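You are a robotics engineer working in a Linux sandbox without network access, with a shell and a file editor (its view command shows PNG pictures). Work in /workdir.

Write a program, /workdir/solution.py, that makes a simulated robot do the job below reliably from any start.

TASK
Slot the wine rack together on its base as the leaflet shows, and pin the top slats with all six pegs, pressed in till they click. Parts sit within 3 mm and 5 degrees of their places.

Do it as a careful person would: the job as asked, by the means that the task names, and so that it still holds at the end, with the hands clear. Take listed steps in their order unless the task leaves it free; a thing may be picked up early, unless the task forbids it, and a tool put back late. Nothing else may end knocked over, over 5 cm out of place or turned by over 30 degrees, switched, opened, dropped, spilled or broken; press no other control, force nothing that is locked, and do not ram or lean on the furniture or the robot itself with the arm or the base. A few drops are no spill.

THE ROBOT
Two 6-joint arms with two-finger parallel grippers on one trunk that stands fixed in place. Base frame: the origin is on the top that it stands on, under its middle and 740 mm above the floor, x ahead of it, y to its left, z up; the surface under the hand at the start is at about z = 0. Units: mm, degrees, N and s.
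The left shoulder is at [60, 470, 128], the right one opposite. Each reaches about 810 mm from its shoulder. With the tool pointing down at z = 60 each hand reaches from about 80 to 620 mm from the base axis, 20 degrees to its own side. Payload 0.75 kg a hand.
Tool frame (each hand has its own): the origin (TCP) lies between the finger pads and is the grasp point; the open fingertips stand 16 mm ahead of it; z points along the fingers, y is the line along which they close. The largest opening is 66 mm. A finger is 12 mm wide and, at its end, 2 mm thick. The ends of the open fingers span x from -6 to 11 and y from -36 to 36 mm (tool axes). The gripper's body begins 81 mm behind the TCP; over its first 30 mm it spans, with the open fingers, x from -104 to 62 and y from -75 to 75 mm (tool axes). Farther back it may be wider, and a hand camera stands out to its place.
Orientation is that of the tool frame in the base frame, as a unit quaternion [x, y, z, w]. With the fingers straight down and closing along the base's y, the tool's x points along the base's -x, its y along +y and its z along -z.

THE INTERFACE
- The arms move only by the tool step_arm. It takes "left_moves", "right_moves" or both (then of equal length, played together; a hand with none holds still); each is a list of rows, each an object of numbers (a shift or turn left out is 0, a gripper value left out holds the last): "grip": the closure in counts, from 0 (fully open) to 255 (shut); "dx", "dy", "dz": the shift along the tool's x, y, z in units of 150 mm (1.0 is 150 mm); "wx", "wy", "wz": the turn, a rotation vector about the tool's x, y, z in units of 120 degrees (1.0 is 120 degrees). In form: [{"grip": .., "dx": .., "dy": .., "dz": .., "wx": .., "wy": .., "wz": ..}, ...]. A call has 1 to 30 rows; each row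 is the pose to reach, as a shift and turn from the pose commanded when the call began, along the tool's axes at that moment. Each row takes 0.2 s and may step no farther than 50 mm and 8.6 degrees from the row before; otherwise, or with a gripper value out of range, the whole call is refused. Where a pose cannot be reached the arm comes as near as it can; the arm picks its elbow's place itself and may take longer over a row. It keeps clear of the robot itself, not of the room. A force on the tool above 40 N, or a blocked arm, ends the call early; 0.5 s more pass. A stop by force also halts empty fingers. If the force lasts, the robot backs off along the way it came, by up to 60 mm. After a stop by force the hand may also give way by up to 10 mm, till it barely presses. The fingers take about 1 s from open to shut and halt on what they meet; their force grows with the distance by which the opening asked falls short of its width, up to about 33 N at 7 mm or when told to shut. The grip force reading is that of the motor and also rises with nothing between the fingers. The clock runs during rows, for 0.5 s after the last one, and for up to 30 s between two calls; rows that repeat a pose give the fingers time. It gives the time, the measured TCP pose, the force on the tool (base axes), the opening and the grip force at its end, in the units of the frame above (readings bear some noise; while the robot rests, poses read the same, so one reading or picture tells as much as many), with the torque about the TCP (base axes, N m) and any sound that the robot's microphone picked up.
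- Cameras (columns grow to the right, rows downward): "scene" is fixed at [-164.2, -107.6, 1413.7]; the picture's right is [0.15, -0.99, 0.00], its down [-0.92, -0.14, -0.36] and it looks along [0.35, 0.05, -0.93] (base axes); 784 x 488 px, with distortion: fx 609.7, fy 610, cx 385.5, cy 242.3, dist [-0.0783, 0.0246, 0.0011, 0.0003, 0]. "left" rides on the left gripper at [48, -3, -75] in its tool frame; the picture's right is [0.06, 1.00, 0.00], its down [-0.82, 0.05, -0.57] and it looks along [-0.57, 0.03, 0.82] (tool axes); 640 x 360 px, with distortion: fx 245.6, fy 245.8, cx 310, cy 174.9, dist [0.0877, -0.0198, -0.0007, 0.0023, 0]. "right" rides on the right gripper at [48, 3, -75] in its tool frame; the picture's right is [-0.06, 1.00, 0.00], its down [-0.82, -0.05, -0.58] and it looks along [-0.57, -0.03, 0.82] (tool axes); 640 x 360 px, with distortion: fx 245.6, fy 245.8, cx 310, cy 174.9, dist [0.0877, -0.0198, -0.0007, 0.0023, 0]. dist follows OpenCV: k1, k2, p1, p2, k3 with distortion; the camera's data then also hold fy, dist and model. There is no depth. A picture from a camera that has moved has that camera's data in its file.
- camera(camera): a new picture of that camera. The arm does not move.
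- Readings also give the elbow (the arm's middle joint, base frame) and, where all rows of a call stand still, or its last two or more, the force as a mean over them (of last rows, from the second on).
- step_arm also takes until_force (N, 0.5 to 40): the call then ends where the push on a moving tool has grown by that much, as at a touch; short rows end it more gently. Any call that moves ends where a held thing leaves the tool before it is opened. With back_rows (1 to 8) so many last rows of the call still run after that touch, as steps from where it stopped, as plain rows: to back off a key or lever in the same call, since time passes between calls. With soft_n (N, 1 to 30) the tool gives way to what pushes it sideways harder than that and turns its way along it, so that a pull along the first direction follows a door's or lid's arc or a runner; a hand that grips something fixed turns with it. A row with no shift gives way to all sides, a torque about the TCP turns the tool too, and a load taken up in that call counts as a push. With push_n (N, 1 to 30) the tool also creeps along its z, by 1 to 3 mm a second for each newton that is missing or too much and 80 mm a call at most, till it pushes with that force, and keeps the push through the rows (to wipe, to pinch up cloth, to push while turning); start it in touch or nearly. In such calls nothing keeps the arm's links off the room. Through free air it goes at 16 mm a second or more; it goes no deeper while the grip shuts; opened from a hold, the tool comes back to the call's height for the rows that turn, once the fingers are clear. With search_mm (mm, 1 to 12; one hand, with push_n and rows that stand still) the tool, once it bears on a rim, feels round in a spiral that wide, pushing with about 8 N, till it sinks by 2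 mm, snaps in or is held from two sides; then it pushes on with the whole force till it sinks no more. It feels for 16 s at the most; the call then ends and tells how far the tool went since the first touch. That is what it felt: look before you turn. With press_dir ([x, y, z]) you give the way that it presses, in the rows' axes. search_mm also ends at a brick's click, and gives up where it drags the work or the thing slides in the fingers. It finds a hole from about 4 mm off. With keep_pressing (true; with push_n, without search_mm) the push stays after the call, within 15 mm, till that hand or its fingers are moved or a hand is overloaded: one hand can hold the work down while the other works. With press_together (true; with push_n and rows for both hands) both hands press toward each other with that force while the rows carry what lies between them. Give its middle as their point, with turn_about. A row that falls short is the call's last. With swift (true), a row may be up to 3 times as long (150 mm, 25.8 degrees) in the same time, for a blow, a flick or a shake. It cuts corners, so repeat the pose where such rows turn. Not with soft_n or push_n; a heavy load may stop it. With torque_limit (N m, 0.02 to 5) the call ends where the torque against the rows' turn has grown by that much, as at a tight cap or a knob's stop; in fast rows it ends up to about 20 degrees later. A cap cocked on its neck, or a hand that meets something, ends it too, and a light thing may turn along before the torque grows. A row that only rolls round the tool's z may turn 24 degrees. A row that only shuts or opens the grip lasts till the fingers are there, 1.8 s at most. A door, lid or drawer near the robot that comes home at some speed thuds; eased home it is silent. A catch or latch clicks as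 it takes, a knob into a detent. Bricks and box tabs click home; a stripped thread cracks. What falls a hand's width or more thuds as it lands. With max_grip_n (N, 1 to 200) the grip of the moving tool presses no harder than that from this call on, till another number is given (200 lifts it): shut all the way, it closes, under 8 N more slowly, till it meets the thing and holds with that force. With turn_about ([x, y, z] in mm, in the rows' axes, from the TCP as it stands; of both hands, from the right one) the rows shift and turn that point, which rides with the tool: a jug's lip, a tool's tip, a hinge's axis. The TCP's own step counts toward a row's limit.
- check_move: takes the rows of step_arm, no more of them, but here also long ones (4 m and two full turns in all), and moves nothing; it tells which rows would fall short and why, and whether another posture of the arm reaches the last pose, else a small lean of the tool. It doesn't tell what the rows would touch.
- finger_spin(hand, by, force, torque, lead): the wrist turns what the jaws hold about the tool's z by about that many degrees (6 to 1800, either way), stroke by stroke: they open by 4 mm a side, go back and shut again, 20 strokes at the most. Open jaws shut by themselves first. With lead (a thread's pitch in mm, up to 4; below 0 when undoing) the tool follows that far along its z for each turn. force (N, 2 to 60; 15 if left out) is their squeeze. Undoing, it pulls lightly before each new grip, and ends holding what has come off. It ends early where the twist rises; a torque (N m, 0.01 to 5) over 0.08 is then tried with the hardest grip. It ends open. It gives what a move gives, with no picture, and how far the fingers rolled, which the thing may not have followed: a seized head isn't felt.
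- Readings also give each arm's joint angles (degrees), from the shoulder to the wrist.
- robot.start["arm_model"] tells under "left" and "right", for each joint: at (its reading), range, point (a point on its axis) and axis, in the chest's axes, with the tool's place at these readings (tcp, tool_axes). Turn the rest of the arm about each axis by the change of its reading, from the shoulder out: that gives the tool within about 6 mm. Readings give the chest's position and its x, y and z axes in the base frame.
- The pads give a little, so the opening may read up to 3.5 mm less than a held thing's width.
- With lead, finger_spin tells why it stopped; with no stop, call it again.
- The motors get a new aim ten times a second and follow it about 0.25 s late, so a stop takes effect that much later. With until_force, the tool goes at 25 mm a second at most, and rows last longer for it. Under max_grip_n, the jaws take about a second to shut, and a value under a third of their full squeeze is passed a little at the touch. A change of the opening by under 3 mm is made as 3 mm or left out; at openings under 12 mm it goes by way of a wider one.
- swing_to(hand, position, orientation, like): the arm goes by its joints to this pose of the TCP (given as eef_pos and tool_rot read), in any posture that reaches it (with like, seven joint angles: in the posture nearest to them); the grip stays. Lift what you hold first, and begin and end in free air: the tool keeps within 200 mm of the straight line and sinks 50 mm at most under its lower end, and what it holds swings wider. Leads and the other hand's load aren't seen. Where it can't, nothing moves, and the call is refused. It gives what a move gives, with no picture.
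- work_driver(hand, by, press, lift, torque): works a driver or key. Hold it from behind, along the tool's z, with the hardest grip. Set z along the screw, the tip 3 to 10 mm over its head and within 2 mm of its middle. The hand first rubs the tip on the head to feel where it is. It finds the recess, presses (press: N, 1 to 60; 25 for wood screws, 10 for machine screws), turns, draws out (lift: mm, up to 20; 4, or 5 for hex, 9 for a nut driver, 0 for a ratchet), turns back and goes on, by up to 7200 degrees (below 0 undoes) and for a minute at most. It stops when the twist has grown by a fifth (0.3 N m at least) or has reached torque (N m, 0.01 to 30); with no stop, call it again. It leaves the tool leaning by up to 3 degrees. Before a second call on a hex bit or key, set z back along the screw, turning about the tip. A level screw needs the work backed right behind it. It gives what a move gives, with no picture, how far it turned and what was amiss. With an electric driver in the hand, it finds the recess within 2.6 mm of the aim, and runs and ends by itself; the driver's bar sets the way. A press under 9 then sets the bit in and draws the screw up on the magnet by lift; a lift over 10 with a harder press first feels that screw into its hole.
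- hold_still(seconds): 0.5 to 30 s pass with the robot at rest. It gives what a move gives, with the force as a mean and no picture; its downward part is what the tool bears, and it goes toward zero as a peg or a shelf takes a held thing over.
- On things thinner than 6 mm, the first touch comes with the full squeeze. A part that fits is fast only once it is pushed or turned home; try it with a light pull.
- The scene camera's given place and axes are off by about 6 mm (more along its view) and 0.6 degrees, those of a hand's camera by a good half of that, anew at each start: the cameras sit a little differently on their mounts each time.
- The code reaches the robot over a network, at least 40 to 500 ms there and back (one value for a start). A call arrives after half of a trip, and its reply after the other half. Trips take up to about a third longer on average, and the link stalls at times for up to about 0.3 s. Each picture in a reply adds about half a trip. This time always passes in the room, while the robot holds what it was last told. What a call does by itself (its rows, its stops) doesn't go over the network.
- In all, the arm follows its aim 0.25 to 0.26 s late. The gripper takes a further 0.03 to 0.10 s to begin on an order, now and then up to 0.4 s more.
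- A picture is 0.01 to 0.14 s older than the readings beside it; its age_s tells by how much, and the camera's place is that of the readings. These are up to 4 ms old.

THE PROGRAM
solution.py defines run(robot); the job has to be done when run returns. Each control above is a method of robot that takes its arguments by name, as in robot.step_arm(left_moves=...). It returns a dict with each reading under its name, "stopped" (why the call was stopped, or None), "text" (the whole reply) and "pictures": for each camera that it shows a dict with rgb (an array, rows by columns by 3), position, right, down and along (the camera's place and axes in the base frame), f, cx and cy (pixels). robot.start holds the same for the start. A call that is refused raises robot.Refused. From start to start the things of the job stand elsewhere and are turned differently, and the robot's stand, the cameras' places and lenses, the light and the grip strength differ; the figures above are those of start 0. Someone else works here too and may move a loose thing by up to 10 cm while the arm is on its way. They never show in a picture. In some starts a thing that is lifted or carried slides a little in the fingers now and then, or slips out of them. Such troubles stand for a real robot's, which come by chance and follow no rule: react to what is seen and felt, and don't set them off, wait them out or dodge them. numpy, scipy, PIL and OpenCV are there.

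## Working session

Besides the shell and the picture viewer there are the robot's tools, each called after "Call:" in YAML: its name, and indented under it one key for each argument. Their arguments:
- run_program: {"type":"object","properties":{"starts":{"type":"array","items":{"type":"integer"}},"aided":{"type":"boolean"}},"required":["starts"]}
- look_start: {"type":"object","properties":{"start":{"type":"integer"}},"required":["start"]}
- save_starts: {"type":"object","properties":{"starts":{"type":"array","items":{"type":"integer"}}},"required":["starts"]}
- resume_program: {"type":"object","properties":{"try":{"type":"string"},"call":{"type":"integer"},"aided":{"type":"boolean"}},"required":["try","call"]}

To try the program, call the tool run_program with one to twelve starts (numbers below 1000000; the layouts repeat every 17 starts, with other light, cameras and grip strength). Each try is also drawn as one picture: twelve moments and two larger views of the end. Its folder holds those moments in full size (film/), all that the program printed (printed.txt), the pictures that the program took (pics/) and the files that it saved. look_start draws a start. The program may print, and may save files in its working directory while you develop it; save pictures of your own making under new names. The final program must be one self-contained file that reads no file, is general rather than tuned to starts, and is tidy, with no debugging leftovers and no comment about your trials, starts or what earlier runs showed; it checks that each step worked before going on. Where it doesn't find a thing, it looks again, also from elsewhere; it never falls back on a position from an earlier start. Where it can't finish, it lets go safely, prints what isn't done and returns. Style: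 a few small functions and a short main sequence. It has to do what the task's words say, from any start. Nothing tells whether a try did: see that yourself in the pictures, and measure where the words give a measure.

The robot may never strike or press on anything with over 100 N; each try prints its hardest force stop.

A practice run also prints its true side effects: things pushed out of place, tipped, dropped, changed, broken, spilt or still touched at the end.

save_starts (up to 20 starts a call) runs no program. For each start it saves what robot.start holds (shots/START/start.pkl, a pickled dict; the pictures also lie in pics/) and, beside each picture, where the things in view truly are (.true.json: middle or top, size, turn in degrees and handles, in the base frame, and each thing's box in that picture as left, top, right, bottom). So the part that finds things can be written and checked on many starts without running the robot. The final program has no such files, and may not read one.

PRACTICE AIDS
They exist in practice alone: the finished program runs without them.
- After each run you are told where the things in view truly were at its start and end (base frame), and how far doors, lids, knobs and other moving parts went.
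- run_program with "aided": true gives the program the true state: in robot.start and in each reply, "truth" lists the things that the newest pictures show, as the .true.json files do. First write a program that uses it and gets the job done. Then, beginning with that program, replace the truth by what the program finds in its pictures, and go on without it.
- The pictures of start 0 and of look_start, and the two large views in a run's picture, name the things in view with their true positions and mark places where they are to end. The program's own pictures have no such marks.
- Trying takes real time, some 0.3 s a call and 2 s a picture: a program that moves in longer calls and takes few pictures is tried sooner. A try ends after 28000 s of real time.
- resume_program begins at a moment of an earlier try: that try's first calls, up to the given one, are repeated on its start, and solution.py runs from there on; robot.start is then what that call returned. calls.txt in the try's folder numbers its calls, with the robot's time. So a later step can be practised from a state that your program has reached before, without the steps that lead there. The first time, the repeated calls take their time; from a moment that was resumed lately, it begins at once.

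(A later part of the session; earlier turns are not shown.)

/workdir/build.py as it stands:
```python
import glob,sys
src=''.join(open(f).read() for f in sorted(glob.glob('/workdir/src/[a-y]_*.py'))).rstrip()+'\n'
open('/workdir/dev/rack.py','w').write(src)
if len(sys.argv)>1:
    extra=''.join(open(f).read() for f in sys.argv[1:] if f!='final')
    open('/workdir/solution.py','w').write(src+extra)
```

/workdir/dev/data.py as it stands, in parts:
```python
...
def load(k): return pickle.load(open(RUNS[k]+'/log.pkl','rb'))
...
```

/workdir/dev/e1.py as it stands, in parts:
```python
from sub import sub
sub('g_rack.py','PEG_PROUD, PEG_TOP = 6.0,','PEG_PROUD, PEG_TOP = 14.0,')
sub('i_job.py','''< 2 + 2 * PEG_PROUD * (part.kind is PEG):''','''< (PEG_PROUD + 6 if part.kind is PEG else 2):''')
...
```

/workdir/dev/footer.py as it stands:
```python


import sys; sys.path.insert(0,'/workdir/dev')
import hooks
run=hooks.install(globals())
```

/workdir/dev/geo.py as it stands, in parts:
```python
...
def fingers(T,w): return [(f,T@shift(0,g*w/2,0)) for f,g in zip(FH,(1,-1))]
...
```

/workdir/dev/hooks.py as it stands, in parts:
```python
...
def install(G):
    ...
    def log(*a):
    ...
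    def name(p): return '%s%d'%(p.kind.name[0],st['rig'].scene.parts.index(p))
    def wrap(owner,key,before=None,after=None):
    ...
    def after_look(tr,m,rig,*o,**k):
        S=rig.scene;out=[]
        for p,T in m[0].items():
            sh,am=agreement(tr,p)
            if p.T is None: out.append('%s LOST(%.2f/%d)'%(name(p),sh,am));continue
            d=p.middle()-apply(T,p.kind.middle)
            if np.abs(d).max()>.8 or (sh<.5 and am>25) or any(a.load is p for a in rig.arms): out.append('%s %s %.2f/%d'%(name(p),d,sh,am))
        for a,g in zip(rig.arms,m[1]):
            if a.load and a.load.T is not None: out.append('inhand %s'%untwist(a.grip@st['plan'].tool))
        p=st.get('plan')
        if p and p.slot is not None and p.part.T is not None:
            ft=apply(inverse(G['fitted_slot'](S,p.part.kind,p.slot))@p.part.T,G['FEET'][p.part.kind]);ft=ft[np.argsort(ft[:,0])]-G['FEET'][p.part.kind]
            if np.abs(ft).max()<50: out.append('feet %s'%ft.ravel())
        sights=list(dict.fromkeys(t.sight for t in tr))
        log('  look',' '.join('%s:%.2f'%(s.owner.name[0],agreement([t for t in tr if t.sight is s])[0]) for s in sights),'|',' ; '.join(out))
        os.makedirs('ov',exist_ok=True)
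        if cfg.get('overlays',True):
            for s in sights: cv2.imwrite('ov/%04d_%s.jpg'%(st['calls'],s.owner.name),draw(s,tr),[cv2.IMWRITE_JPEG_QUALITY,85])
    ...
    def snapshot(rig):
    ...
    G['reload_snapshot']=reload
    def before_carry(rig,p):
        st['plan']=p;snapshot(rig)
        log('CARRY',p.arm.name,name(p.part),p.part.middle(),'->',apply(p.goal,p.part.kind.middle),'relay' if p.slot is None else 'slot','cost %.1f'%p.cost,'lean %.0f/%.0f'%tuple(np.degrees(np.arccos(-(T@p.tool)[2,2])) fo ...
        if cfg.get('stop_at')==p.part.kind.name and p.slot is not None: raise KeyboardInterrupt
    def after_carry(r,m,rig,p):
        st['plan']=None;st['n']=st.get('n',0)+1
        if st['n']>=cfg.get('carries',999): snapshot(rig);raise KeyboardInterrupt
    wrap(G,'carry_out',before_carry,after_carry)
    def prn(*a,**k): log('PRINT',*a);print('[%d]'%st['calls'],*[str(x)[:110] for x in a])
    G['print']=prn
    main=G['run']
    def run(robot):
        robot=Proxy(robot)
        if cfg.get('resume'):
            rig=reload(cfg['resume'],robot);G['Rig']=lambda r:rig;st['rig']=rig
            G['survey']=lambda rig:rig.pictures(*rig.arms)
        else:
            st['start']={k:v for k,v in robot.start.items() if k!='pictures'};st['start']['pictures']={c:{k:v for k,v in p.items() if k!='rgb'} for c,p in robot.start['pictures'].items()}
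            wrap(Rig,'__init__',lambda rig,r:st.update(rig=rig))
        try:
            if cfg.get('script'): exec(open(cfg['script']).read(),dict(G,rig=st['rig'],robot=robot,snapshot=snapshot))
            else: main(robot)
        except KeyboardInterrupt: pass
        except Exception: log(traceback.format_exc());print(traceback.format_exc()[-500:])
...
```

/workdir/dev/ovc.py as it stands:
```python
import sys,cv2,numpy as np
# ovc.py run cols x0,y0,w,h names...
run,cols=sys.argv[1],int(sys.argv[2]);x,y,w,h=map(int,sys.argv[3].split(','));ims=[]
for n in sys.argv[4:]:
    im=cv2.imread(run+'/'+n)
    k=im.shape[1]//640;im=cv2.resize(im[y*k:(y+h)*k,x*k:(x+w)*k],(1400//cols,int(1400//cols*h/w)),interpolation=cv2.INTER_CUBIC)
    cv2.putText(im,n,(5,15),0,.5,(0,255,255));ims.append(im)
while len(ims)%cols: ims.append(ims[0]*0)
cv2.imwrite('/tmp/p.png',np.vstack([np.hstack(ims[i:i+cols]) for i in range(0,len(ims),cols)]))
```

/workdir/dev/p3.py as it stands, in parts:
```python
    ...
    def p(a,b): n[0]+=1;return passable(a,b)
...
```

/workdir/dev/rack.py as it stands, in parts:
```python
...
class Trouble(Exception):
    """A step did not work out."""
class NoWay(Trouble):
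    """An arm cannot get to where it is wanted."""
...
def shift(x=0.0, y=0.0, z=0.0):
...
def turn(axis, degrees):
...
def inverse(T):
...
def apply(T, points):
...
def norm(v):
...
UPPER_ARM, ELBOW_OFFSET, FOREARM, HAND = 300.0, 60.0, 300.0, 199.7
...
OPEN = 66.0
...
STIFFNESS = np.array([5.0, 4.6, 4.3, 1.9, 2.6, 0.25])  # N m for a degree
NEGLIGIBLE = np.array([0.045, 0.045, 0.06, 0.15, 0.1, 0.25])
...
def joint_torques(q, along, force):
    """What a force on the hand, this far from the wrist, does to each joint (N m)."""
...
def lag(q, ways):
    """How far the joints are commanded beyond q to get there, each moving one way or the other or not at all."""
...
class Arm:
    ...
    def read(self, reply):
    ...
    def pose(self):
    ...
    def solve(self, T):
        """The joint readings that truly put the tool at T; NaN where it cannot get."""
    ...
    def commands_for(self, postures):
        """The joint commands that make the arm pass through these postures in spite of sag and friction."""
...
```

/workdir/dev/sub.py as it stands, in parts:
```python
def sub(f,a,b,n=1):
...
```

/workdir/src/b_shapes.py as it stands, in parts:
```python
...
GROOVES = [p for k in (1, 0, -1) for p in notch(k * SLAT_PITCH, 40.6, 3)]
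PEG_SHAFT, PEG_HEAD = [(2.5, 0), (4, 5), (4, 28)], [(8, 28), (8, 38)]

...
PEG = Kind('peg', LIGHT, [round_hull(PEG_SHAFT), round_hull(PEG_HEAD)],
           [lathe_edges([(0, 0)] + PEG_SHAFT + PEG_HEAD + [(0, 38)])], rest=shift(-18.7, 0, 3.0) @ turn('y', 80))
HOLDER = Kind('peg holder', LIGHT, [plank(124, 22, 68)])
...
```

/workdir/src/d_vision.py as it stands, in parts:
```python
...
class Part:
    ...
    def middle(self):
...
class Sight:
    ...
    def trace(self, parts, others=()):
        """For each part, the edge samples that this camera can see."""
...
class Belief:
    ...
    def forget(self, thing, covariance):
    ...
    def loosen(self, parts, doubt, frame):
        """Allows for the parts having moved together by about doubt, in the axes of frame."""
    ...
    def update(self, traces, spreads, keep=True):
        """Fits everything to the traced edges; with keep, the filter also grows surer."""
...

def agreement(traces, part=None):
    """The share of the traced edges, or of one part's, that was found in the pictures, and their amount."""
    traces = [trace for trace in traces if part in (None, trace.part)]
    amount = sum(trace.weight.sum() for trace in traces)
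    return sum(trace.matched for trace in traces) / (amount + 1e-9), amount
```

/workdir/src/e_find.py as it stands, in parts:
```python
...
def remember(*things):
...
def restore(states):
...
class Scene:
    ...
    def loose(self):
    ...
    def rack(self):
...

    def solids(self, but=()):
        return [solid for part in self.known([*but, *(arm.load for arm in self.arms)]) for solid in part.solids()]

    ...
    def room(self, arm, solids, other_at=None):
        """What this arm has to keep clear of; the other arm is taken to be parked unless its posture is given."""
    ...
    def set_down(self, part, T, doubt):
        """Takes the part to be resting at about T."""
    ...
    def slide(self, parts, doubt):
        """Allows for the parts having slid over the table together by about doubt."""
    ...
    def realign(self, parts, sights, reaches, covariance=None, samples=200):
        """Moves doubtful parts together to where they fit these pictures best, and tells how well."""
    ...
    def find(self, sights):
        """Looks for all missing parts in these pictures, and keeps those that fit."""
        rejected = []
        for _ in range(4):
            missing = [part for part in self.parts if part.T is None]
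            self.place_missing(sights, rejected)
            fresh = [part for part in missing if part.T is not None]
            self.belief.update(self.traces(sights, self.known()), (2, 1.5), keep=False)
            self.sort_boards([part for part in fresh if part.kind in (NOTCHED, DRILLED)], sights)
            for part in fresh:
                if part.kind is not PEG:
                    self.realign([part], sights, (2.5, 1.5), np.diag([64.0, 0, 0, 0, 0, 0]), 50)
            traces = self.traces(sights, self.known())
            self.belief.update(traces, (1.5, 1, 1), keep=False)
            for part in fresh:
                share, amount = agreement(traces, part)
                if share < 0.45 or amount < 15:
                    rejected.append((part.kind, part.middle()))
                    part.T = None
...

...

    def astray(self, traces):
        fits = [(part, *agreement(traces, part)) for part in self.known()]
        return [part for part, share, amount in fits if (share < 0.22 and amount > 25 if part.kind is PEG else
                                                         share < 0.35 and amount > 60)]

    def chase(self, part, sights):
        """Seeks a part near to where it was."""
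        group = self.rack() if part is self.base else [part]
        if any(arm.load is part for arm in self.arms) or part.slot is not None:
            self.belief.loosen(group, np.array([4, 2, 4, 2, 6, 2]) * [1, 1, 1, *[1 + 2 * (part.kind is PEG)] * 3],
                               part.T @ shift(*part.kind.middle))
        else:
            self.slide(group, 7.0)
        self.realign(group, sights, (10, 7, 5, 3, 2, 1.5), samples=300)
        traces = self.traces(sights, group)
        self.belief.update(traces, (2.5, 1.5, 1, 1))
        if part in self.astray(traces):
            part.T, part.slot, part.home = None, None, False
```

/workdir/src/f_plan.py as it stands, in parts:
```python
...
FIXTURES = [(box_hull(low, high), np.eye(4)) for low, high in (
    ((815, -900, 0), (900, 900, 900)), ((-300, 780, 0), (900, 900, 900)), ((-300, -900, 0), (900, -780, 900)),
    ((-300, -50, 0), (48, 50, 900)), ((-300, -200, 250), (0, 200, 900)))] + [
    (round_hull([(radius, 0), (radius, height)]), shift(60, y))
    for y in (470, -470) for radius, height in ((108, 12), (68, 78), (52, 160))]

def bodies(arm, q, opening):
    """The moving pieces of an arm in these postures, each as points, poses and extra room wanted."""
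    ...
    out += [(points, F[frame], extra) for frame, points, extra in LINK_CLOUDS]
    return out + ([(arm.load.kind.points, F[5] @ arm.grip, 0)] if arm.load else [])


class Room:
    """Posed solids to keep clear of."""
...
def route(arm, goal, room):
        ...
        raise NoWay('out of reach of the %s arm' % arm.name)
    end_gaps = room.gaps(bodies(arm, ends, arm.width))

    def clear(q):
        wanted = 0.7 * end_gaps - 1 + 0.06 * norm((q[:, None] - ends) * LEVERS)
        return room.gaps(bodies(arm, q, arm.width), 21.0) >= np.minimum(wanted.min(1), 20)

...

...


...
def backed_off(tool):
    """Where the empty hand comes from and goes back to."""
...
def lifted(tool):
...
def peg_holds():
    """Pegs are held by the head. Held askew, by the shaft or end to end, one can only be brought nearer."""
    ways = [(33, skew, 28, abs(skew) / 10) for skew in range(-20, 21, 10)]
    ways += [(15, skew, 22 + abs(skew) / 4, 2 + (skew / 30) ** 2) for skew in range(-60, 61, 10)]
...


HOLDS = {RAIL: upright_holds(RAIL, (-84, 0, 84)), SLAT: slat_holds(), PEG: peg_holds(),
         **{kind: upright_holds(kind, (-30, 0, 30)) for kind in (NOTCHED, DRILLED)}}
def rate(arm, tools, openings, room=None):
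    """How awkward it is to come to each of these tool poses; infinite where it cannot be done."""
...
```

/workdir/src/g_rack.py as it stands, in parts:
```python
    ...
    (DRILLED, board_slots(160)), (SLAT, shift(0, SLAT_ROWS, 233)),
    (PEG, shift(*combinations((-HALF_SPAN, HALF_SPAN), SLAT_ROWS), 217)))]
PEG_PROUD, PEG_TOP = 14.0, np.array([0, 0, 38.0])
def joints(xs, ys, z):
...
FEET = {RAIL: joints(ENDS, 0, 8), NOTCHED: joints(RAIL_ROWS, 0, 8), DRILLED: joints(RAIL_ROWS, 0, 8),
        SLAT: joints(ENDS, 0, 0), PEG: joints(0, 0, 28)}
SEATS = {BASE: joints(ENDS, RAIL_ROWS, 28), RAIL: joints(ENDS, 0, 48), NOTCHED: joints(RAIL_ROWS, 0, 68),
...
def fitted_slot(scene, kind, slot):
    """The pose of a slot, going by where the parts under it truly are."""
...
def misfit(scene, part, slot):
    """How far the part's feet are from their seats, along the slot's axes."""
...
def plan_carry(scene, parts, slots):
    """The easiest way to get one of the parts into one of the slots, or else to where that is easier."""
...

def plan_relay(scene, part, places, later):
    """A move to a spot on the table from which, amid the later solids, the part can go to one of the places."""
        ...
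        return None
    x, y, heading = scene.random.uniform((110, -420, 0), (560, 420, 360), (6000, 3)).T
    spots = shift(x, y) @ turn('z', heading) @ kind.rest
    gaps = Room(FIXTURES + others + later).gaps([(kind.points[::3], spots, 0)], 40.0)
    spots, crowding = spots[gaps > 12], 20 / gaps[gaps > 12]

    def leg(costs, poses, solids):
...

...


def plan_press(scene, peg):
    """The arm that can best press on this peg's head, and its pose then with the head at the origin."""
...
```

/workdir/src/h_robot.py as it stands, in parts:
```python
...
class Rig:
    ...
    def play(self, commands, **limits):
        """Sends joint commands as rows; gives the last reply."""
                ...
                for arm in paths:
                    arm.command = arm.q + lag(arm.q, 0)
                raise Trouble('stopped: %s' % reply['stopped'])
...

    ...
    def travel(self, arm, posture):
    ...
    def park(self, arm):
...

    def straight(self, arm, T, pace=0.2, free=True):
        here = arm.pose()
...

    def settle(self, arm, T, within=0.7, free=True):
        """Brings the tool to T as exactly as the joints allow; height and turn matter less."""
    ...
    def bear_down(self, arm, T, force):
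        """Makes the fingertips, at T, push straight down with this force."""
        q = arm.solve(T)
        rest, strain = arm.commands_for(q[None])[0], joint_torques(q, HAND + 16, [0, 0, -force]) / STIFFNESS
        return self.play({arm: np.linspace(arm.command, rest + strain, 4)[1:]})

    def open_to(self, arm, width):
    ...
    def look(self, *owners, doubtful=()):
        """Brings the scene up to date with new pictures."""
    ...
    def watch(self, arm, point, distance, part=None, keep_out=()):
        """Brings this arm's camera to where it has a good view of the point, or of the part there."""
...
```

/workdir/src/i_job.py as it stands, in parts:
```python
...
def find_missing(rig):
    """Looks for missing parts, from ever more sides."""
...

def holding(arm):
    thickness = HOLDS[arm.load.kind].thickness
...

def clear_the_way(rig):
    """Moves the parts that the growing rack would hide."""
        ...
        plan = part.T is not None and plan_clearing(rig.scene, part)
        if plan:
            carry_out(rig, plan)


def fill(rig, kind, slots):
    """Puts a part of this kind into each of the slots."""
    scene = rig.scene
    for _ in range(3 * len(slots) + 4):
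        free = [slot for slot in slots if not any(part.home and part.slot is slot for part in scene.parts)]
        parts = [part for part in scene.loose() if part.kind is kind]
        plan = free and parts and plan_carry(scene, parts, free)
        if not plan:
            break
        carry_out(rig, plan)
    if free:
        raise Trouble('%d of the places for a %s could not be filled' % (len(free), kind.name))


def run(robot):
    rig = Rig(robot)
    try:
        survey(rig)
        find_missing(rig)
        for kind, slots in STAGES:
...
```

```bash
cd /workdir; ls runs/015_start1/pics | head -80 | tr '\n' ' '; python3 dev/ovc.py runs/015_start1/ov 3 280,20,80,100 0425_right.jpg 0428_right.jpg 0502_right.jpg
```

```text
456_right.json 456_right.png 457_left.json 457_left.png 458_right.json 458_right.png 464_left.json 464_left.png 465_scene.json 465_scene.png 473_left.json 473_left.png 474_right.json 474_right.png 476_left.json 476_left.png 477_right.json 477_right.png 482_left.json 482_left.png 483_right.json 483_right.png 486_left.json 486_left.png 487_right.json 487_right.png 495_right.json 495_right.png 498_right.json 498_right.png 500_right.json 500_right.png 502_right.json 502_right.png 504_right.json 504_right.png 506_right.json 506_right.png 508_right.json 508_right.png 510_right.json 510_right.png 513_right.json 513_right.png 519_left.json 519_left.png 520_scene.json 520_scene.png 528_left.json 528_left.png 529_right.json 529_right.png 531_left.json 531_left.png 532_right.json 532_right.png 536_left.json 536_left.png 537_right.json 537_right.png 540_left.json 540_left.png 541_right.json 541_right.png 550_right.json 550_right.png 554_right.json 554_right.png 556_right.json 556_right.png 558_right.json 558_right.png 560_right.json 560_right.png 562_right.json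 562_right.png 564_right.json 564_right.png 566_right.json 566_right.png 
```

View /tmp/p.png

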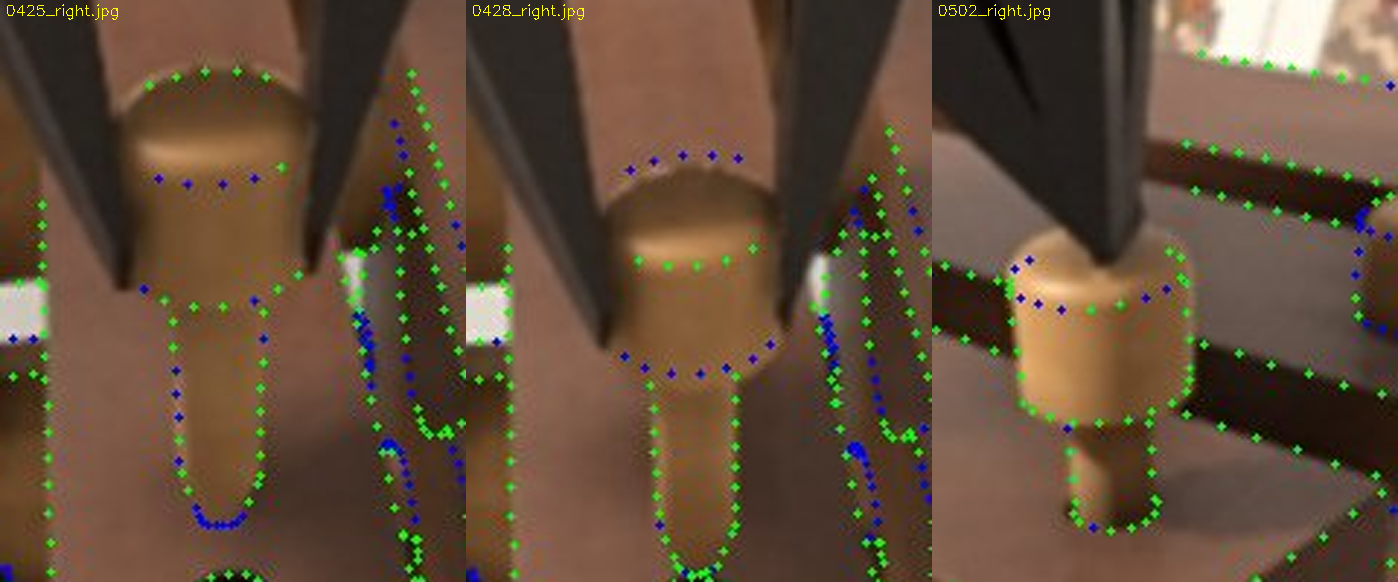

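```bash
cd /workdir; cat runs/013_start3/log.txt | cut -c1-220 | tail -32; grep -h "inhand" runs/013_start[124]/log.txt | sed 's/.*\(\[[0-9]* [0-9]*s\]\).*inhand \(\[[^]]*\]\).*/\1 \2/' | awk '{printf "%s  ", $0} NR%4==0 {print ""}' | tail -40
```

```text
          ~~~~^^^^^^^
  File "solution.py", line 1591, in run
    fill(rig, kind, slots)
    ~~~~^^^^^^^^^^^^^^^^^^
  File "solution.py", line 1578, in fill
    carry_out(rig, plan)
    ~~~~~~~~~^^^^^^^^^^^
  File "/workdir/dev/hooks.py", line 19, in w
    r=orig(*a,**k)
  File "solution.py", line 1554, in carry_out
    (put_down if plan.slot is None else seat)(rig, plan)
    ~~~~~~~~~~~~~~~~~~~~~~~~~~~~~~~~~~~~~~~~~^^^^^^^^^^^
  File "solution.py", line 1522, in seat
    look_at_load(rig, arm, other)
    ~~~~~~~~~~~~^^^^^^^^^^^^^^^^^
  File "solution.py", line 1483, in look_at_load
    rig.look(arm, *owners, doubtful=[arm.load] * (doubt > 0.5))
    ~~~~~~~~^^^^^^^^^^^^^^^^^^^^^^^^^^^^^^^^^^^^^^^^^^^^^^^^^^^
  File "/workdir/dev/hooks.py", line 20, in w
    if after: after(r,m,*a,**k)
              ~~~~~^^^^^^^^^^^^
  File "/workdir/dev/hooks.py", line 71, in after_look
    for s in sights: cv2.imwrite('ov/%04d_%s.jpg'%(st['calls'],s.owner.name),draw(s,tr),[cv2.IMWRITE_JPEG_QUALITY,85])
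                                                                             ~~~~^^^^^^
  File "/workdir/dev/hooks.py", line 50, in draw
    t.place();e,c=t.match(1)
    ~~~~~~~^^
  File "solution.py", line 512, in place
    self.A = inverse(self.sight.T) @ self.part.T
             ~~~~~~~~~~~~~~~~~~~~~~^~~~~~~~~~~~~
ValueError: matmul: Input operand 1 does not have enough dimensions (has 0, gufunc core with signature (n?,k),(k,m?)->(n?,m?) requires 1)

[120 267s] [ 1.   1.  -0.7 -0.2  0.1 -0.1]  [123 270s] [ 1.   0.9 -0.5 -0.2  0.1 -0.1]  [127 274s] [ 0.8  0.9 -0.8 -0.6  0.1 -0.1]  [143 305s] [ 0.1  0.9  0.3  0.  -0.2  0.1]  
[146 308s] [ 0.1  0.8  0.2 -0.1 -0.1  0. ]  [154 319s] [ 0.1  0.8 -0.  -0.5 -0.4 -0.1]  [171 357s] [ 0.5  0.4  3.7 -0.3 -0.2 -0. ]  [174 360s] [ 0.7  0.4  3.7 -0.3 -0.3 -0. ]  
[178 364s] [ 0.7  0.6  3.7 -0.6 -0.2 -0. ]  [196 404s] [-1.9  0.7  0.2 -0.3  0.1 -0.3]  [199 406s] [-1.8  0.7  0.3 -0.2 -0.  -0.3]  [206 416s] [-1.1  0.5  0.3 -0.4 -0.1 -0.1]  
[224 459s] [ 0.2 -1.1 -0.7  0.5 -0.1  0.4]  [227 462s] [-0.1 -0.7 -0.5  0.7 -0.1  0.4]  [232 468s] [-0.  -0.7 -1.1  0.8 -0.3  0.5]  [251 514s] [ 0.6  0.8 -0.7 -0.8 -0.2 -0.3]  
[254 516s] [ 0.6  0.7 -0.6 -0.7 -0.2 -0.2]  [258 521s] [ 0.8  0.6 -0.6 -0.9 -0.2 -0.3]  [277 566s] [-1.7  1.  -2.1 -0.1 -0.5 -0.2]  [280 569s] [-1.5  1.  -2.1  0.  -0.5 -0.1]  
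[285 575s] [-1.5  0.7 -2.1 -0.5 -0.4 -0. ]  [304 616s] [-0.7  0.2 -0.3  0.1  0.3 -0.2]  [307 619s] [-1.   0.3 -0.4 -0.1  0.2 -0.5]  [310 622s] [-1.1  0.4 -0.1 -0.4  0.4 -0.7]  
[329 669s] [ 1.4  0.7 -0.5  0.3 -0.1  0.3]  [332 672s] [ 1.5  0.6 -0.4  0.2 -0.2  0.2]  [336 676s] [ 1.4  0.9 -0.5  0.2 -0.2  0.3]  [353 714s] [-0.2 -0.7 -1.9 -0.3  0.  -0. ]  
[356 717s] [-0.3 -0.8 -1.6 -0.1 -0.   0. ]  [360 722s] [-0.4 -0.5 -1.7  0.   0.   0.1]  [376 756s] [-0.2  0.4 -0.7  0.5 -0.4 -0.4]  [396 800s] [ 2.4  0.5  2.9 -0.2  0.3 -0.1]  
[399 803s] [ 2.3  0.4  3.1 -0.3  0.2 -0.1]  [403 808s] [ 2.6  0.4  3.  -0.3  0.4 -0. ]  [62 137s] [ 0.2  0.7 -0.1  0.7  0.1 -0.1]  [65 139s] [ 0.5  0.4 -0.1  0.8  0.2 -0. ]  
[48 88s] [-2.7  0.6 -1.3  0.3  0.1  0.1]  [111 188s] [ 2.1  0.5 -0.9  0.8 -0.   0.1]  
```

```bash
cd /workdir; grep -v "^ *File\|^    " runs/013_start3/log.txt | cut -c1-220 | head -32; python3 - <<'E'
import pickle,numpy as np
d=pickle.load(open('runs/013_start3/data.pkl','rb'))
for r in d[-14:]:
    print(r['n'],r['control'],[(a['load'],a['w'],np.round(a['F'],1).tolist()) for a in r['arms']])
E
```

```text
[39 50s] find p1[ 495 -250] n2[ 253 -229] d3[ 410 -260] n4[ 141 -231] d5[ 355 -261] r6[404 362] r7[243 272] r8[310 253] r9[147 268] s10[165   2] s11[485 311] s12[ 298 -493] l13[593 165] p14[ 496 -407] p15[ 586 -183] p16[
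[39 50s] CARRY right p16 [589.8   5.9   6.3] -> [189.8  91.7   6.3] relay cost 11.9 lean 45/45 at [-12.9  -8.5  21.8] cpu 23
[40 73s]   grip r 50.0 -> 49.9
[41 78s]   travel r [554.7  -5.2  58.9] err [-0.9 -2.   0.5]
[43 78s]   look r:0.37 s:0.84 | l13 [ 0.1 -0.   0. ] 0.47/74 ; p16 [-0.9 -0.2 -0. ] 0.48/64
[44 79s]   straight r d [ 0.3  2.1 -0.1] err [ 0.9 -0.2 -0.5] [-0.1 -0.   0.1] F [-5.7 -7.8  0.7] 
[45 81s]   straight r d [ 25.3   6.5 -37.9] err [ 0.2 -1.7 -0. ] [0.2 0.  0. ] F [-7.  -7.6  1.4] CONTACT
[46 82s]   straight r d [-0.2  1.7 -0.5] err [-0.8  0.8 -1.2] [ 0.1 -0.  -0. ] F [-7.1 -8.8  0.4] CONTACT
[47 84s]   straight r d [ 0.8 -0.8  1.2] err [-0.1  0.1 -1. ] [ 0.1 -0.   0.2] F [ 1.8  1.2 -2.2] CONTACT
[48 85s]   grip r 0 -> 37.6
[49 86s]   straight r d [ 0.  0. 30.] err [ 0.8 -0.3  2.5] [ 0.3 -0.4  0.1] F [ 3.3  3.8 -2.2] 
[51 93s]   travel r [196.8  89.2  48.6] err [-0.2  1.8 -0.6]
[52 95s]   straight r d [  0.2  -1.8 -23.4] err [ 0.5 -0.1  0.1] [-0.3  0.2 -0.1] F [0.4 2.1 1.4] 
[53 96s]   straight r d [-0.5  0.1 -6.8] err [-0.6  0.1  0.1] [ 0.3 -0.3  0.1] F [0.6 2.  1.5] CONTACT
[54 97s]   grip r 50.0 -> 49.6
[55 99s]   straight r d [ 22.1 -15.4  38.8] err [-0.7  0.7 -0.2] [ 0.3 -0.  -0.2] F [ 0.2  2.7 -2.2] 
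[56 99s]   look r:0.83 | 
[56 99s] CARRY right p19 [532.7 -84.    6.3] -> [ 443.5 -404.6    6.3] relay cost 8.6 lean 15/15 at [-10.4  -0.   35.3] cpu 25
[57 101s]   grip r 28.0 -> 28.6
[58 107s]   travel r [536.1 -81.6  65.3] err [-0.2 -0.1 -2.7]
[60 107s]   look r:0.72 s:0.84 | 
[61 109s]   straight r d [  8.5   5.9 -45.6] err [-1.2 -0.7  2.3] [-0.1  0.3 -0.3] F [-6.  -4.9  0.6] CONTACT
[62 110s]   straight r d [ 1.2  0.7 -2.8] err [-0.9 -0.6 -0.3] [-0.2  0.1 -0.2] F [0.8 1.3 1.3] CONTACT
[63 111s]   grip r 0 -> 14.5
[64 113s]   straight r d [ 0.  0. 30.] err [-0.2 -0.1  1.3] [-0.   0.1  0.3] F [ 2.6  1.9 -1.7] 
[65 117s]   travel r [ 440.5 -391.2   47. ] err [ 0.1  0.7 -1.1]
[66 119s]   straight r d [ -0.1  -0.7 -22.9] err [-0.4  0.5  0.8] [ 0.  -0.1  0.2] F [1.4 0.2 1.4] 
[67 120s]   straight r d [ 0.4 -0.5 -7.5] err [-1.2 -0.3  0.3] [-0.3  0.1 -0.2] F [-1.7 -0.4  6. ] CONTACT
[68 121s]   grip r 28.0 -> 25.2
[69 124s]   straight r d [ 2.8 -9.4 48.7] err [-0.9 -1.  -0.8] [ 0.   0.2 -0. ] F [-1.4  0.4 -3.9] 
[70 124s]   look r:0.70 | p19 [-1.5 -0.5  0. ] 0.72/69
[70 124s] CARRY left r6 [403.6 362.1  28. ] -> [333.3 -39.4  47.9] slot cost 2.5 lean 10/10 at [-3.2 -0.  39.6] cpu 25
68 step_arm [(None, 66.0, [0.6, 0.2, 0.3]), ('peg', 25.2, [-11.4, -4.8, 18.2])]
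69 step_arm [(None, 66.0, [0.3, -0.3, -0.1]), (None, 28.3, [-1.4, 0.4, -3.9])]
71 step_arm [(None, 66.0, [0.3, -0.2, 0.0]), (None, 28.3, [0.3, -0.4, -3.8])]
72 step_arm [(None, 28.1, [0.8, -0.1, 0.3]), (None, 28.3, [0.3, -0.1, -1.9])]
73 step_arm [(None, 28.1, [0.4, 0.2, 1.4]), (None, 28.3, [1.1, -0.8, -1.9])]
76 step_arm [(None, 28.1, [-5.5, 1.0, -1.3]), (None, 28.3, [1.0, 0.2, -2.3])]
77 step_arm [(None, 28.1, [1.6, 0.3, 2.6]), (None, 28.3, [1.2, -0.5, -1.2])]
78 step_arm [(None, 28.1, [1.1, -0.4, 1.8]), (None, 28.3, [2.3, -0.7, -2.0])]
79 step_arm [(None, 28.1, [2.4, -1.2, 0.4]), (None, 28.3, [0.6, -0.1, -0.7])]
80 step_arm [(None, 14.2, [3.3, -1.3, 1.3]), (None, 28.3, [0.9, 0.0, -0.6])]
81 step_arm [('rail', 14.5, [-0.5, -0.9, -4.7]), (None, 28.3, [1.5, -0.3, -0.9])]
82 step_arm [('rail', 14.5, [-3.0, 10.0, 1.7]), (None, 28.3, [1.1, 0.7, 0.1])]
83 step_arm [('rail', 14.2, [-3.7, 8.4, 2.4]), (None, 66.0, [2.8, 1.3, 1.9])]
84 step_arm [('rail', 14.2, [-2.6, 8.8, 2.8]), (None, 66.0, [-0.3, 0.9, 1.7])]
```

```bash
cd /workdir/dev; cat > /tmp/e.py <<'E'
from sub import sub
sub('b_shapes.py',"PEG_SHAFT, PEG_HEAD = [(2.5, 0), (4, 5), (4, 28)], [(8, 28), (8, 38)]","PEG_SHAFT, PEG_HEAD = [(2.5, 0), (4, 3), (4, 26)], [(8, 26), (8, 36.5), (6.5, 38)]")
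sub('b_shapes.py',"shift(-18.7, 0, 3.0)","shift(-18.7, 0, 3.2)")
sub('g_rack.py',"SLAT_ROWS), 217)))]","SLAT_ROWS), 219)))]")
sub('g_rack.py',"PEG: joints(0, 0, 28)}","PEG: joints(0, 0, 26)}")
sub('f_plan.py',"ways = [(33, skew","ways = [(32.5, skew")
# load only where wanted
sub('f_plan.py',"def bodies(arm, q, opening):","def bodies(arm, q, opening, load=None):")
sub('f_plan.py',"return out + ([(arm.load.kind.points, F[5] @ arm.grip, 0)] if arm.load else [])","return out + ([(load.kind.points, F[5] @ arm.grip, 0)] if load else [])")
sub('f_plan.py',"bodies(arm, ends, arm.width))","bodies(arm, ends, arm.width, arm.load))")
sub('f_plan.py',"bodies(arm, q, arm.width), 21.0)","bodies(arm, q, arm.width, arm.load), 21.0)")
sub('h_robot.py',"arm.command = arm.q + lag(arm.q, 0)","arm.command = arm.q")
sub('h_robot.py','''        q = arm.solve(T)
        rest, strain = arm.commands_for(q[None])[0], joint_torques(q, HAND + 16, [0, 0, -force]) / STIFFNESS
        return self.play({arm: np.linspace(arm.command, rest + strain, 4)[1:]})
''','''        above, q = arm.solve(shift(0, 0, np.array([10, 0])) @ T)
        ways = np.round(0.55 * np.clip((q - above) / NEGLIGIBLE, -1, 1))
        strain = joint_torques(q, HAND + 16, [0, 0, -force]) / STIFFNESS
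        return self.play({arm: np.linspace(arm.command, q + lag(q, ways) - arm.bias + strain, 6)[1:]})
''')
sub('h_robot.py','''    def straight(self''','''    def make_room(self, arm, postures):
        """Parks the other arm if it is in the way of these postures."""
        other = self.scene.other(arm)
        if Room(other.solids(other.q)).gaps(bodies(arm, postures, OPEN)).min() < 25:
            self.park(other)

    def straight(self''')
# tracking
sub('e_find.py','''    def astray(self, traces):
        fits = [(part, *agreement(traces, part)) for part in self.known()]
        return [part for part, share, amount in fits if (share < 0.22 and amount > 25 if part.kind is PEG else
                                                         share < 0.35 and amount > 60)]

    def chase(self, part, sights):
        """Seeks a part near to where it was."""
        group = self.rack() if part is self.base else [part]
        if any(arm.load is part for arm in self.arms) or part.slot is not None:
            self.belief.loosen(group, np.array([4, 2, 4, 2, 6, 2]) * [1, 1, 1, *[1 + 2 * (part.kind is PEG)] * 3],
                               part.T @ shift(*part.kind.middle))
        else:
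            self.slide(group, 7.0)
        self.realign(group, sights, (10, 7, 5, 3, 2, 1.5), samples=300)
        traces = self.traces(sights, group)
        self.belief.update(traces, (2.5, 1.5, 1, 1))
        if part in self.astray(traces):
            part.T, part.slot, part.home = None, None, False
''','''    def astray(self, traces):
        """The parts that are not where they were thought to be. The base stands for all that is fast on it."""
        fast, out = self.fast(), []
        for part in self.known(fast):
            share, amount = agreement(traces, [part, *fast * (part is self.base)])
            if (share < 0.22 and amount > 25) if part.kind is PEG else (share < 0.35 and amount > 60):
                out.append(part)
        return out

    def chase(self, part, sights):
        """Seeks a part ever farther from where it was; if it is not there, it counts as missing."""
        group = self.rack() if part is self.base else [part]
        before = remember(self.belief, self.overview, *self.arms, *self.parts, *sights)
        holder = next((arm for arm in self.arms if arm.load is part), None)
        for far in (1, 4):
            if holder:
                self.belief.loosen(group, [4 * far, 1, 4 * far, 2, 6 * far + 12 * (part.kind is PEG), 2], holder.pose())
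            elif part.slot is not None:
                self.belief.loosen(group, far * np.array([3, 2, 3, 3, 2, 2]), part.T @ shift(*part.kind.middle))
            else:
                self.slide(group, 7.0 * (far if part is self.base else 1))
            self.realign(group, sights, (10, 7, 5, 3, 2, 1.5), samples=300 * far)
            traces = self.traces(sights, group)
            self.belief.update(traces, (2.5, 1.5, 1, 1))
            share, amount = agreement(traces)
            if share > 0.45 and amount > 15:
                return
            restore(before)
        if part is not self.base:
            part.T, part.slot, part.home = None, None, False
''')
sub('e_find.py','''    def solids(self, but=()):''','''    def fast(self):
        """The parts that cannot move but with the base: pressed pegs, and parts with others on top."""
        top = max((part.slot[2, 3] for part in self.rack()[1:]), default=0)
        return [part for part in self.parts if part.home and (part.kind is PEG or part.slot[2, 3] < top)]

    def solids(self, but=()):''')
sub('d_vision.py','''def agreement(traces, part=None):
    """The share of the traced edges, or of one part's, that was found in the pictures, and their amount."""
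    traces = [trace for trace in traces if part in (None, trace.part)]''','''def agreement(traces, parts=None):
    """The share of the traced edges, or of these parts', that was found in the pictures, and their amount."""
    traces = [trace for trace in traces if parts is None or trace.part in parts]''')
sub('e_find.py',"share, amount = agreement(traces, part)","share, amount = agreement(traces, [part])")
sub('/workdir/dev/hooks.py',"sh,am=agreement(tr,p)","sh,am=agreement(tr,[p])")
# spots
sub('g_rack.py','''    x, y, heading = scene.random.uniform((110, -420, 0), (560, 420, 360), (6000, 3)).T
    spots = shift(x, y) @ turn('z', heading) @ kind.rest
    gaps = Room(FIXTURES + others + later).gaps([(kind.points[::3], spots, 0)], 40.0)
    spots, crowding = spots[gaps > 12], 20 / gaps[gaps > 12]
''','''    spots, crowding = free_spots(scene, kind, others + later)
''')
sub('g_rack.py','''def plan_relay(scene''','''def free_spots(scene, kind, solids):
    """Poses on the table that have room for a part, and how crowded they are."""
    x, y, heading = scene.random.uniform((110, -420, 0), (560, 420, 360), (6000, 3)).T
    spots = shift(x, y) @ turn('z', heading) @ kind.rest
    gaps = Room(FIXTURES + solids).gaps([(kind.points[::3], spots, 0)], 40.0)
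    return spots[gaps > 12], 20 / gaps[gaps > 12]


def plan_aside(scene, arm):
    """Where the arm can best set down what it holds."""
    spots, crowding = free_spots(scene, arm.load.kind, scene.solids())
    tools = spots @ inverse(arm.grip)
    costs = crowding + norm(tools[:, :3, 3] - arm.pose()[:3, 3]) / 200
    best = np.argsort(costs + rate(arm, tools, 0))[:150]
    costs = costs[best] + rate(arm, tools[best], arm.width + 10, scene.room(arm, scene.solids()))
    if costs.min(initial=np.inf) == np.inf:
        raise NoWay('no room to set the %s down' % arm.load.kind.name)
    return spots[best[np.argmin(costs)]]


def plan_relay(scene''')
s=open('/workdir/src/i_job.py').read()
a=s.index('def holding(arm)');b=s.index('def clear_the_way')
s=s[:a]+'''def gripping(arm):
    """Tells whether the fingers are as far apart as their load makes them."""
    return arm.width > 3 if arm.load.kind is PEG else -5 < arm.width - HOLDS[arm.load.kind].thickness < 2


def check_hold(arm):
    if arm.load.T is None or not gripping(arm):
        raise Trouble('the %s is not in the hand' % arm.load.kind.name)


def fetch(rig, plan):
    """Takes the part and lifts it."""
    scene, arm, part = rig.scene, plan.arm, plan.part
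    rig.park(scene.other(arm))
    rig.open_to(arm, plan.opening)
    rig.travel(arm, arm.solve(backed_off(part.T @ plan.tool)))
    known, before = len(scene.known()), part.middle()
    scene.slide([part], 1.0)
    rig.look(arm, scene.overview)
    if len(scene.known()) < known or norm(part.middle() - before) > 8:
        raise Trouble('something has been moved')
    rig.settle(arm, backed_off(part.T @ plan.tool), 2.0)
    rig.straight(arm, shift(0, 0, 0.5) @ part.T @ plan.tool, free=False)
    rig.settle(arm, part.T @ plan.tool, 1.2, free=False)
    rig.open_to(arm, 0)
    arm.load, arm.grip, part.slot = part, inverse(arm.pose()) @ part.T, None
    arm.grip[1, 3] -= apply(arm.grip, plan.tool[:3, 3])[1]
    check_hold(arm)
    rig.straight(arm, lifted(arm.pose()))
    check_hold(arm)


def look_at_load(rig, arm, *owners, doubt=1.0):
    """Measures how the part sits in the fingers."""
    check_hold(arm)
    turning = 4.0 if arm.load.kind is PEG else 1.0
    rig.scene.belief.loosen([arm.load], doubt * np.array([1.5, 0.6, 1.5, 0.5 * turning, 1.5 * turning, 0.5 * turning]),
                            arm.pose())
    rig.look(arm, *owners, doubtful=[arm.load] * (doubt > 0.5))
    check_hold(arm)


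def let_go(rig, arm):
    rig.open_to(arm, min(arm.width + 9, OPEN))
    arm.load = None
    rig.straight(arm, backed_off(arm.pose()))


def put_down(rig, arm, spot):
    """Sets the held part on the table."""
    part = arm.load
    rig.travel(arm, arm.solve(lifted(spot @ inverse(arm.grip))))
    if part.kind is not PEG:
        look_at_load(rig, arm)
    check_hold(arm)
    tool = spot @ inverse(arm.grip)
    rig.settle(arm, shift(0, 0, 6) @ tool, 1.5)
    rig.straight(arm, shift(0, 0, -0.7 * (part.kind is not PEG)) @ tool, 0.06, free=False)
    let_go(rig, arm)
    rig.scene.set_down(part, spot, 4.0 if part.kind is PEG else 2.0)
    rig.look(arm, doubtful=[part])


def seat(rig, plan):
    """Lowers the held part into its slot while both cameras watch, and lets go once it is in."""
    scene, arm, part = rig.scene, plan.arm, plan.part
    other, in_slot = scene.other(arm), inverse(scene.base.T @ plan.slot) @ plan.goal
    entry, allowed = (16.0, (3.5, 3.5, PEG_PROUD + 6)) if part.kind is PEG else (12.0, (2, 2, 2))

    def tool(height):
        return shift(0, 0, height) @ fitted_slot(scene, part.kind, plan.slot) @ in_slot @ inverse(arm.grip)

    def is_in(doubt=1.0):
        look_at_load(rig, arm, other, doubt=doubt)
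        return np.all(misfit(scene, part, plan.slot) < allowed)

    rig.travel(arm, arm.solve(tool(30)))
    check_hold(arm)
    rig.watch(other, part.middle() - [0, 0, 20], 150 if part.kind is PEG else 240, part,
              arm.solids(arm.solve(tool(0))) + arm.solids(arm.solve(backed_off(tool(0)))))
    for _ in range(3):
        if is_in():
            break
        rig.settle(arm, tool(entry + 4), 1.5)
        if is_in(0.3):
            break
        rig.settle(arm, tool(entry))
        rig.straight(arm, tool(-1.5), 0.06, free=False)
        if is_in():
            break
        rig.straight(arm, shift(0, 0, 20) @ arm.pose())
    else:
        raise Trouble('the %s does not go in' % part.kind.name)
    part.slot = plan.slot
    let_go(rig, arm)
    scene.belief.loosen([part], np.array([1, 1, 1.5, 1, 1, 0.5]), part.T)
    rig.look(arm, other)
    if part.T is None or np.any(misfit(scene, part, plan.slot) > np.maximum(allowed, (3, 3, 2))):
        raise Trouble('the %s has not stayed in its place' % part.kind.name)
    part.home = part.kind is not PEG


def press(rig, peg):
    """Pushes a peg that stands in its hole down with the shut fingertips till it clicks."""
    scene = rig.scene
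    arm, way = plan_press(scene, peg)
    hole = fitted_slot(scene, PEG, peg.slot)

    def tool(height):
        return shift(*apply(hole, PEG_TOP) + [0, 0, height]) @ way

    proud = min(misfit(scene, peg, peg.slot)[2], PEG_PROUD + 2)
    rig.make_room(arm, arm.solve(np.array([tool(0), tool(40), backed_off(tool(20))])))
    rig.open_to(arm, 0)
    rig.travel(arm, arm.solve(tool(40)))
    rig.settle(arm, tool(PEG_PROUD + 5), 1.0)
    for force, height in ((2, 14), (12, 10), (21, 8), (25, 7), (28, 6)):
        peg.home = 'snap' in rig.bear_down(arm, tool(min(height, proud)), force)['text']
        if peg.home:
            break
    rig.straight(arm, tool(40))
    peg.T = hole @ shift(0, 0, 0 if peg.home else proud / 2)
    scene.belief.forget(peg, np.diag([0.1, 0.1, 0.1 if peg.home else 25, 0.1, 0.1, 0]))
    if not peg.home:
        rig.watch(arm, peg.middle(), 150, peg)
        rig.look(arm, doubtful=[peg])
        peg.home = peg.T is not None and misfit(scene, peg, peg.slot)[2] < 1.5


def recover(rig):
    """Gets both hands empty and into free air."""
    for arm in rig.arms:
        if arm.load and not gripping(arm):
            arm.load.T = None
            let_go(rig, arm)
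        if arm.load and arm.load.T is None:
            raise Trouble('something is in the hand that cannot be seen')
        if arm.load:
            rig.straight(arm, lifted(arm.pose()))
            rig.park(rig.scene.other(arm))
            put_down(rig, arm, plan_aside(rig.scene, arm))


def carry_out(rig, plan):
    fetch(rig, plan)
    if plan.slot is None:
        put_down(rig, plan.arm, plan.goal)
    else:
        seat(rig, plan)


def attempt(rig, step, *arguments):
    try:
        step(rig, *arguments)
    except Trouble as trouble:
        print('Trying again:', trouble)
        recover(rig)
    find_missing(rig)


'''+s[b:]
s=s.replace('''        if plan:
            carry_out(rig, plan)
''','''        if plan:
            attempt(rig, carry_out, plan)
''')
a=s.index('def fill(');b=s.index('def run(')
s=s[:a]+'''def fill(rig, kind, slots):
    """Puts a part of this kind into each of the slots."""
    scene = rig.scene
    for _ in range(4 * len(slots) + 4):
        free = [slot for slot in slots if not any(part.home and part.slot is slot for part in scene.parts)]
        parts = [part for part in scene.loose() if part.kind is kind]
        standing = [part for part in parts if kind is PEG and part.slot is not None]
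        plan = free and parts and not standing and plan_carry(scene, parts, free)
        if standing:
            attempt(rig, press, standing[0])
        elif plan:
            attempt(rig, carry_out, plan)
        else:
            break
    if free:
        raise Trouble('%d of the places for a %s could not be filled' % (len(free), kind.name))


'''+s[b:]
open('/workdir/src/i_job.py','w').write(s)
sub('/workdir/dev/hooks.py',"    wrap(G,'carry_out',before_carry,after_carry)\n","""    wrap(G,'carry_out',before_carry,after_carry)
    wrap(G,'press',lambda rig,p:(snapshot(rig),log('PRESS',name(p))),lambda r,m,rig,p:log('  pressed',p.home))
    wrap(Rig,'bear_down',None,lambda r,m,rig,arm,T,F:log('  bear',arm.name[0],F,'err',arm.pose()[:3,3]-T[:3,3],'F',np.array(r[arm.name+'_force']),'lean %.0f'%np.degrees(np.arccos(-T[2,2]))))
    def after_attempt(r,m,rig,*a):
        if len(rig.scene.known())<len(rig.scene.parts):
            snapshot(rig);log('MISSING',[name(p) for p in rig.scene.parts if p.T is None]);st['miss']=st.get('miss',0)+1
            if st['miss']>=cfg.get('misses',1): raise KeyboardInterrupt
    wrap(G,'attempt',None,after_attempt)
""")
E
python3 /tmp/e.py; cd ..; echo '{}' > dev/cfg.json; python3 build.py dev/footer.py; python3 -c "
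import sys;sys.path.insert(0,'dev');import rack"; cat dev/p3.py | head -40
```

```text
import p1,rack
from p1 import *
orig=rack.route;sw=rack.shortest_way;LOG=[]
def sw2(nodes,passable):
    n=[0]
    def p(a,b): n[0]+=1;return passable(a,b)
    r=sw(nodes,p);LOG.append((len(nodes),n[0],r is None));return r
rack.shortest_way=sw2
def route(arm,goal,room):
    LOG.clear()
    try: return orig(arm,goal,room)
    except Trouble:
        e=np.array([arm.q,goal]);print('\nNOROUTE',e[0],e[1],room.gaps(bodies(arm,e,arm.width)),arm.frames(e)[5][:,:3,3].ravel(),LOG);raise
exec(open('p1.py').read().replace('from rack import *',''))Traceback (most recent call last):
  File "/tmp/e.py", line 1, in <module>
    from sub import sub
ModuleNotFoundError: No module named 'sub'
```

```bash
cd /workdir/dev; PYTHONPATH=. python3 /tmp/e.py; cd ..; cat > e <<'E'
#!/bin/sh
# run an edit script from stdin, then rebuild
cd /workdir/dev && PYTHONPATH=. python3 - && cd .. && python3 build.py dev/footer.py && python3 -c "import sys;sys.path.insert(0,'dev');import rack"
E
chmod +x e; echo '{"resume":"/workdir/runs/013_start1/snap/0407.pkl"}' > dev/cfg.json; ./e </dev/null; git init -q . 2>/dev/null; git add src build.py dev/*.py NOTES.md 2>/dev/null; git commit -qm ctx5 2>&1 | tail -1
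```

```text
bash: line 132: git: command not found
```

```bash
cd /workdir; echo '{"resume":"/workdir/runs/013_start1/snap/0407.pkl","carries":3}' > dev/cfg.json; mkdir -p bak; cp -r src bak/src_1032
```

```text
(no output)
```

Call:
resume_program:
  try: "013_start1"
  call: 407
  aided: true

```text
start 1: the program ran to its end; ended at 1032 s after 106 calls; force stops 0; side effects: none; picture: runs/016_start1/film.png
truly, at the start (base frame, mm): wine rack base middle [370.0, 142.0, 18.0], turned -88.0 degrees; scalloped rail middle [236.0, 435.0, 28.0], turned -90.0 degrees; scalloped rail middle [275.0, 420.0, 28.0], turned -90.0 degrees; notched side board middle [149.0, -32.0, 38.0], turned -84.0 degrees; notched side board middle [237.0, -75.0, 38.0], turned -79.0 degrees; scalloped rail middle [432.0, 405.0, 28.0], turned 101.0 degrees; scalloped rail middle [346.0, 416.0, 28.0], turned -76.0 degrees; drilled side board middle [331.0, -76.0, 38.0], turned -98.0 degrees; drilled side board middle [398.0, -96.0, 38.0], turned -104.0 degrees; top slat middle [177.0, 273.0, 6.0], turned -84.0 degrees; top slat middle [512.0, 491.0, 6.0], turned 87.0 degrees; top slat middle [336.0, -287.0, 6.0], turned 167.0 degrees; oak peg middle [245.0, 222.0, 6.0], turned -153.0 degrees; oak peg middle [628.0, 50.0, 6.0], turned -124.0 degrees; oak peg middle [507.0, 27.0, 6.0], turned 80.0 degrees; oak peg middle [610.0, 6.0, 6.0], turned -56.0 degrees
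truly, at the end (base frame, mm): wine rack base middle [370.0, 142.0, 18.0], turned -88.0 degrees; scalloped rail middle [427.0, 143.0, 148.0], turned -89.0 degrees; scalloped rail middle [311.0, 141.0, 148.0], turned -89.0 degrees; notched side board middle [367.0, 247.0, 98.0], turned 1.0 degrees; notched side board middle [372.0, 37.0, 98.0], turned 1.0 degrees; scalloped rail middle [312.0, 141.0, 48.0], turned 91.0 degrees; scalloped rail middle [428.0, 144.0, 48.0], turned -89.0 degrees; drilled side board middle [367.0, 247.0, 198.0], turned 1.0 degrees; drilled side board middle [371.0, 37.0, 198.0], turned -179.0 degrees; top slat middle [425.0, 142.0, 239.0], turned 91.0 degrees; top slat middle [313.0, 142.0, 239.0], turned -89.0 degrees; top slat middle [369.0, 142.0, 239.0], turned -89.0 degrees; oak peg middle [315.0, 36.0, 239.0], turned 60.0 degrees; oak peg middle [113.0, 246.0, 6.0], turned 31.0 degrees; oak peg middle [371.0, 37.0, 239.0], turned 71.0 degrees; oak peg middle [119.0, 140.0, 6.0], turned 127.0 degrees
calls 513 clock 1030.6 cpu 16
home n2 d3 d4 n5 r6 r7 r8 r9 s10 s11 s12 p15 p16
```

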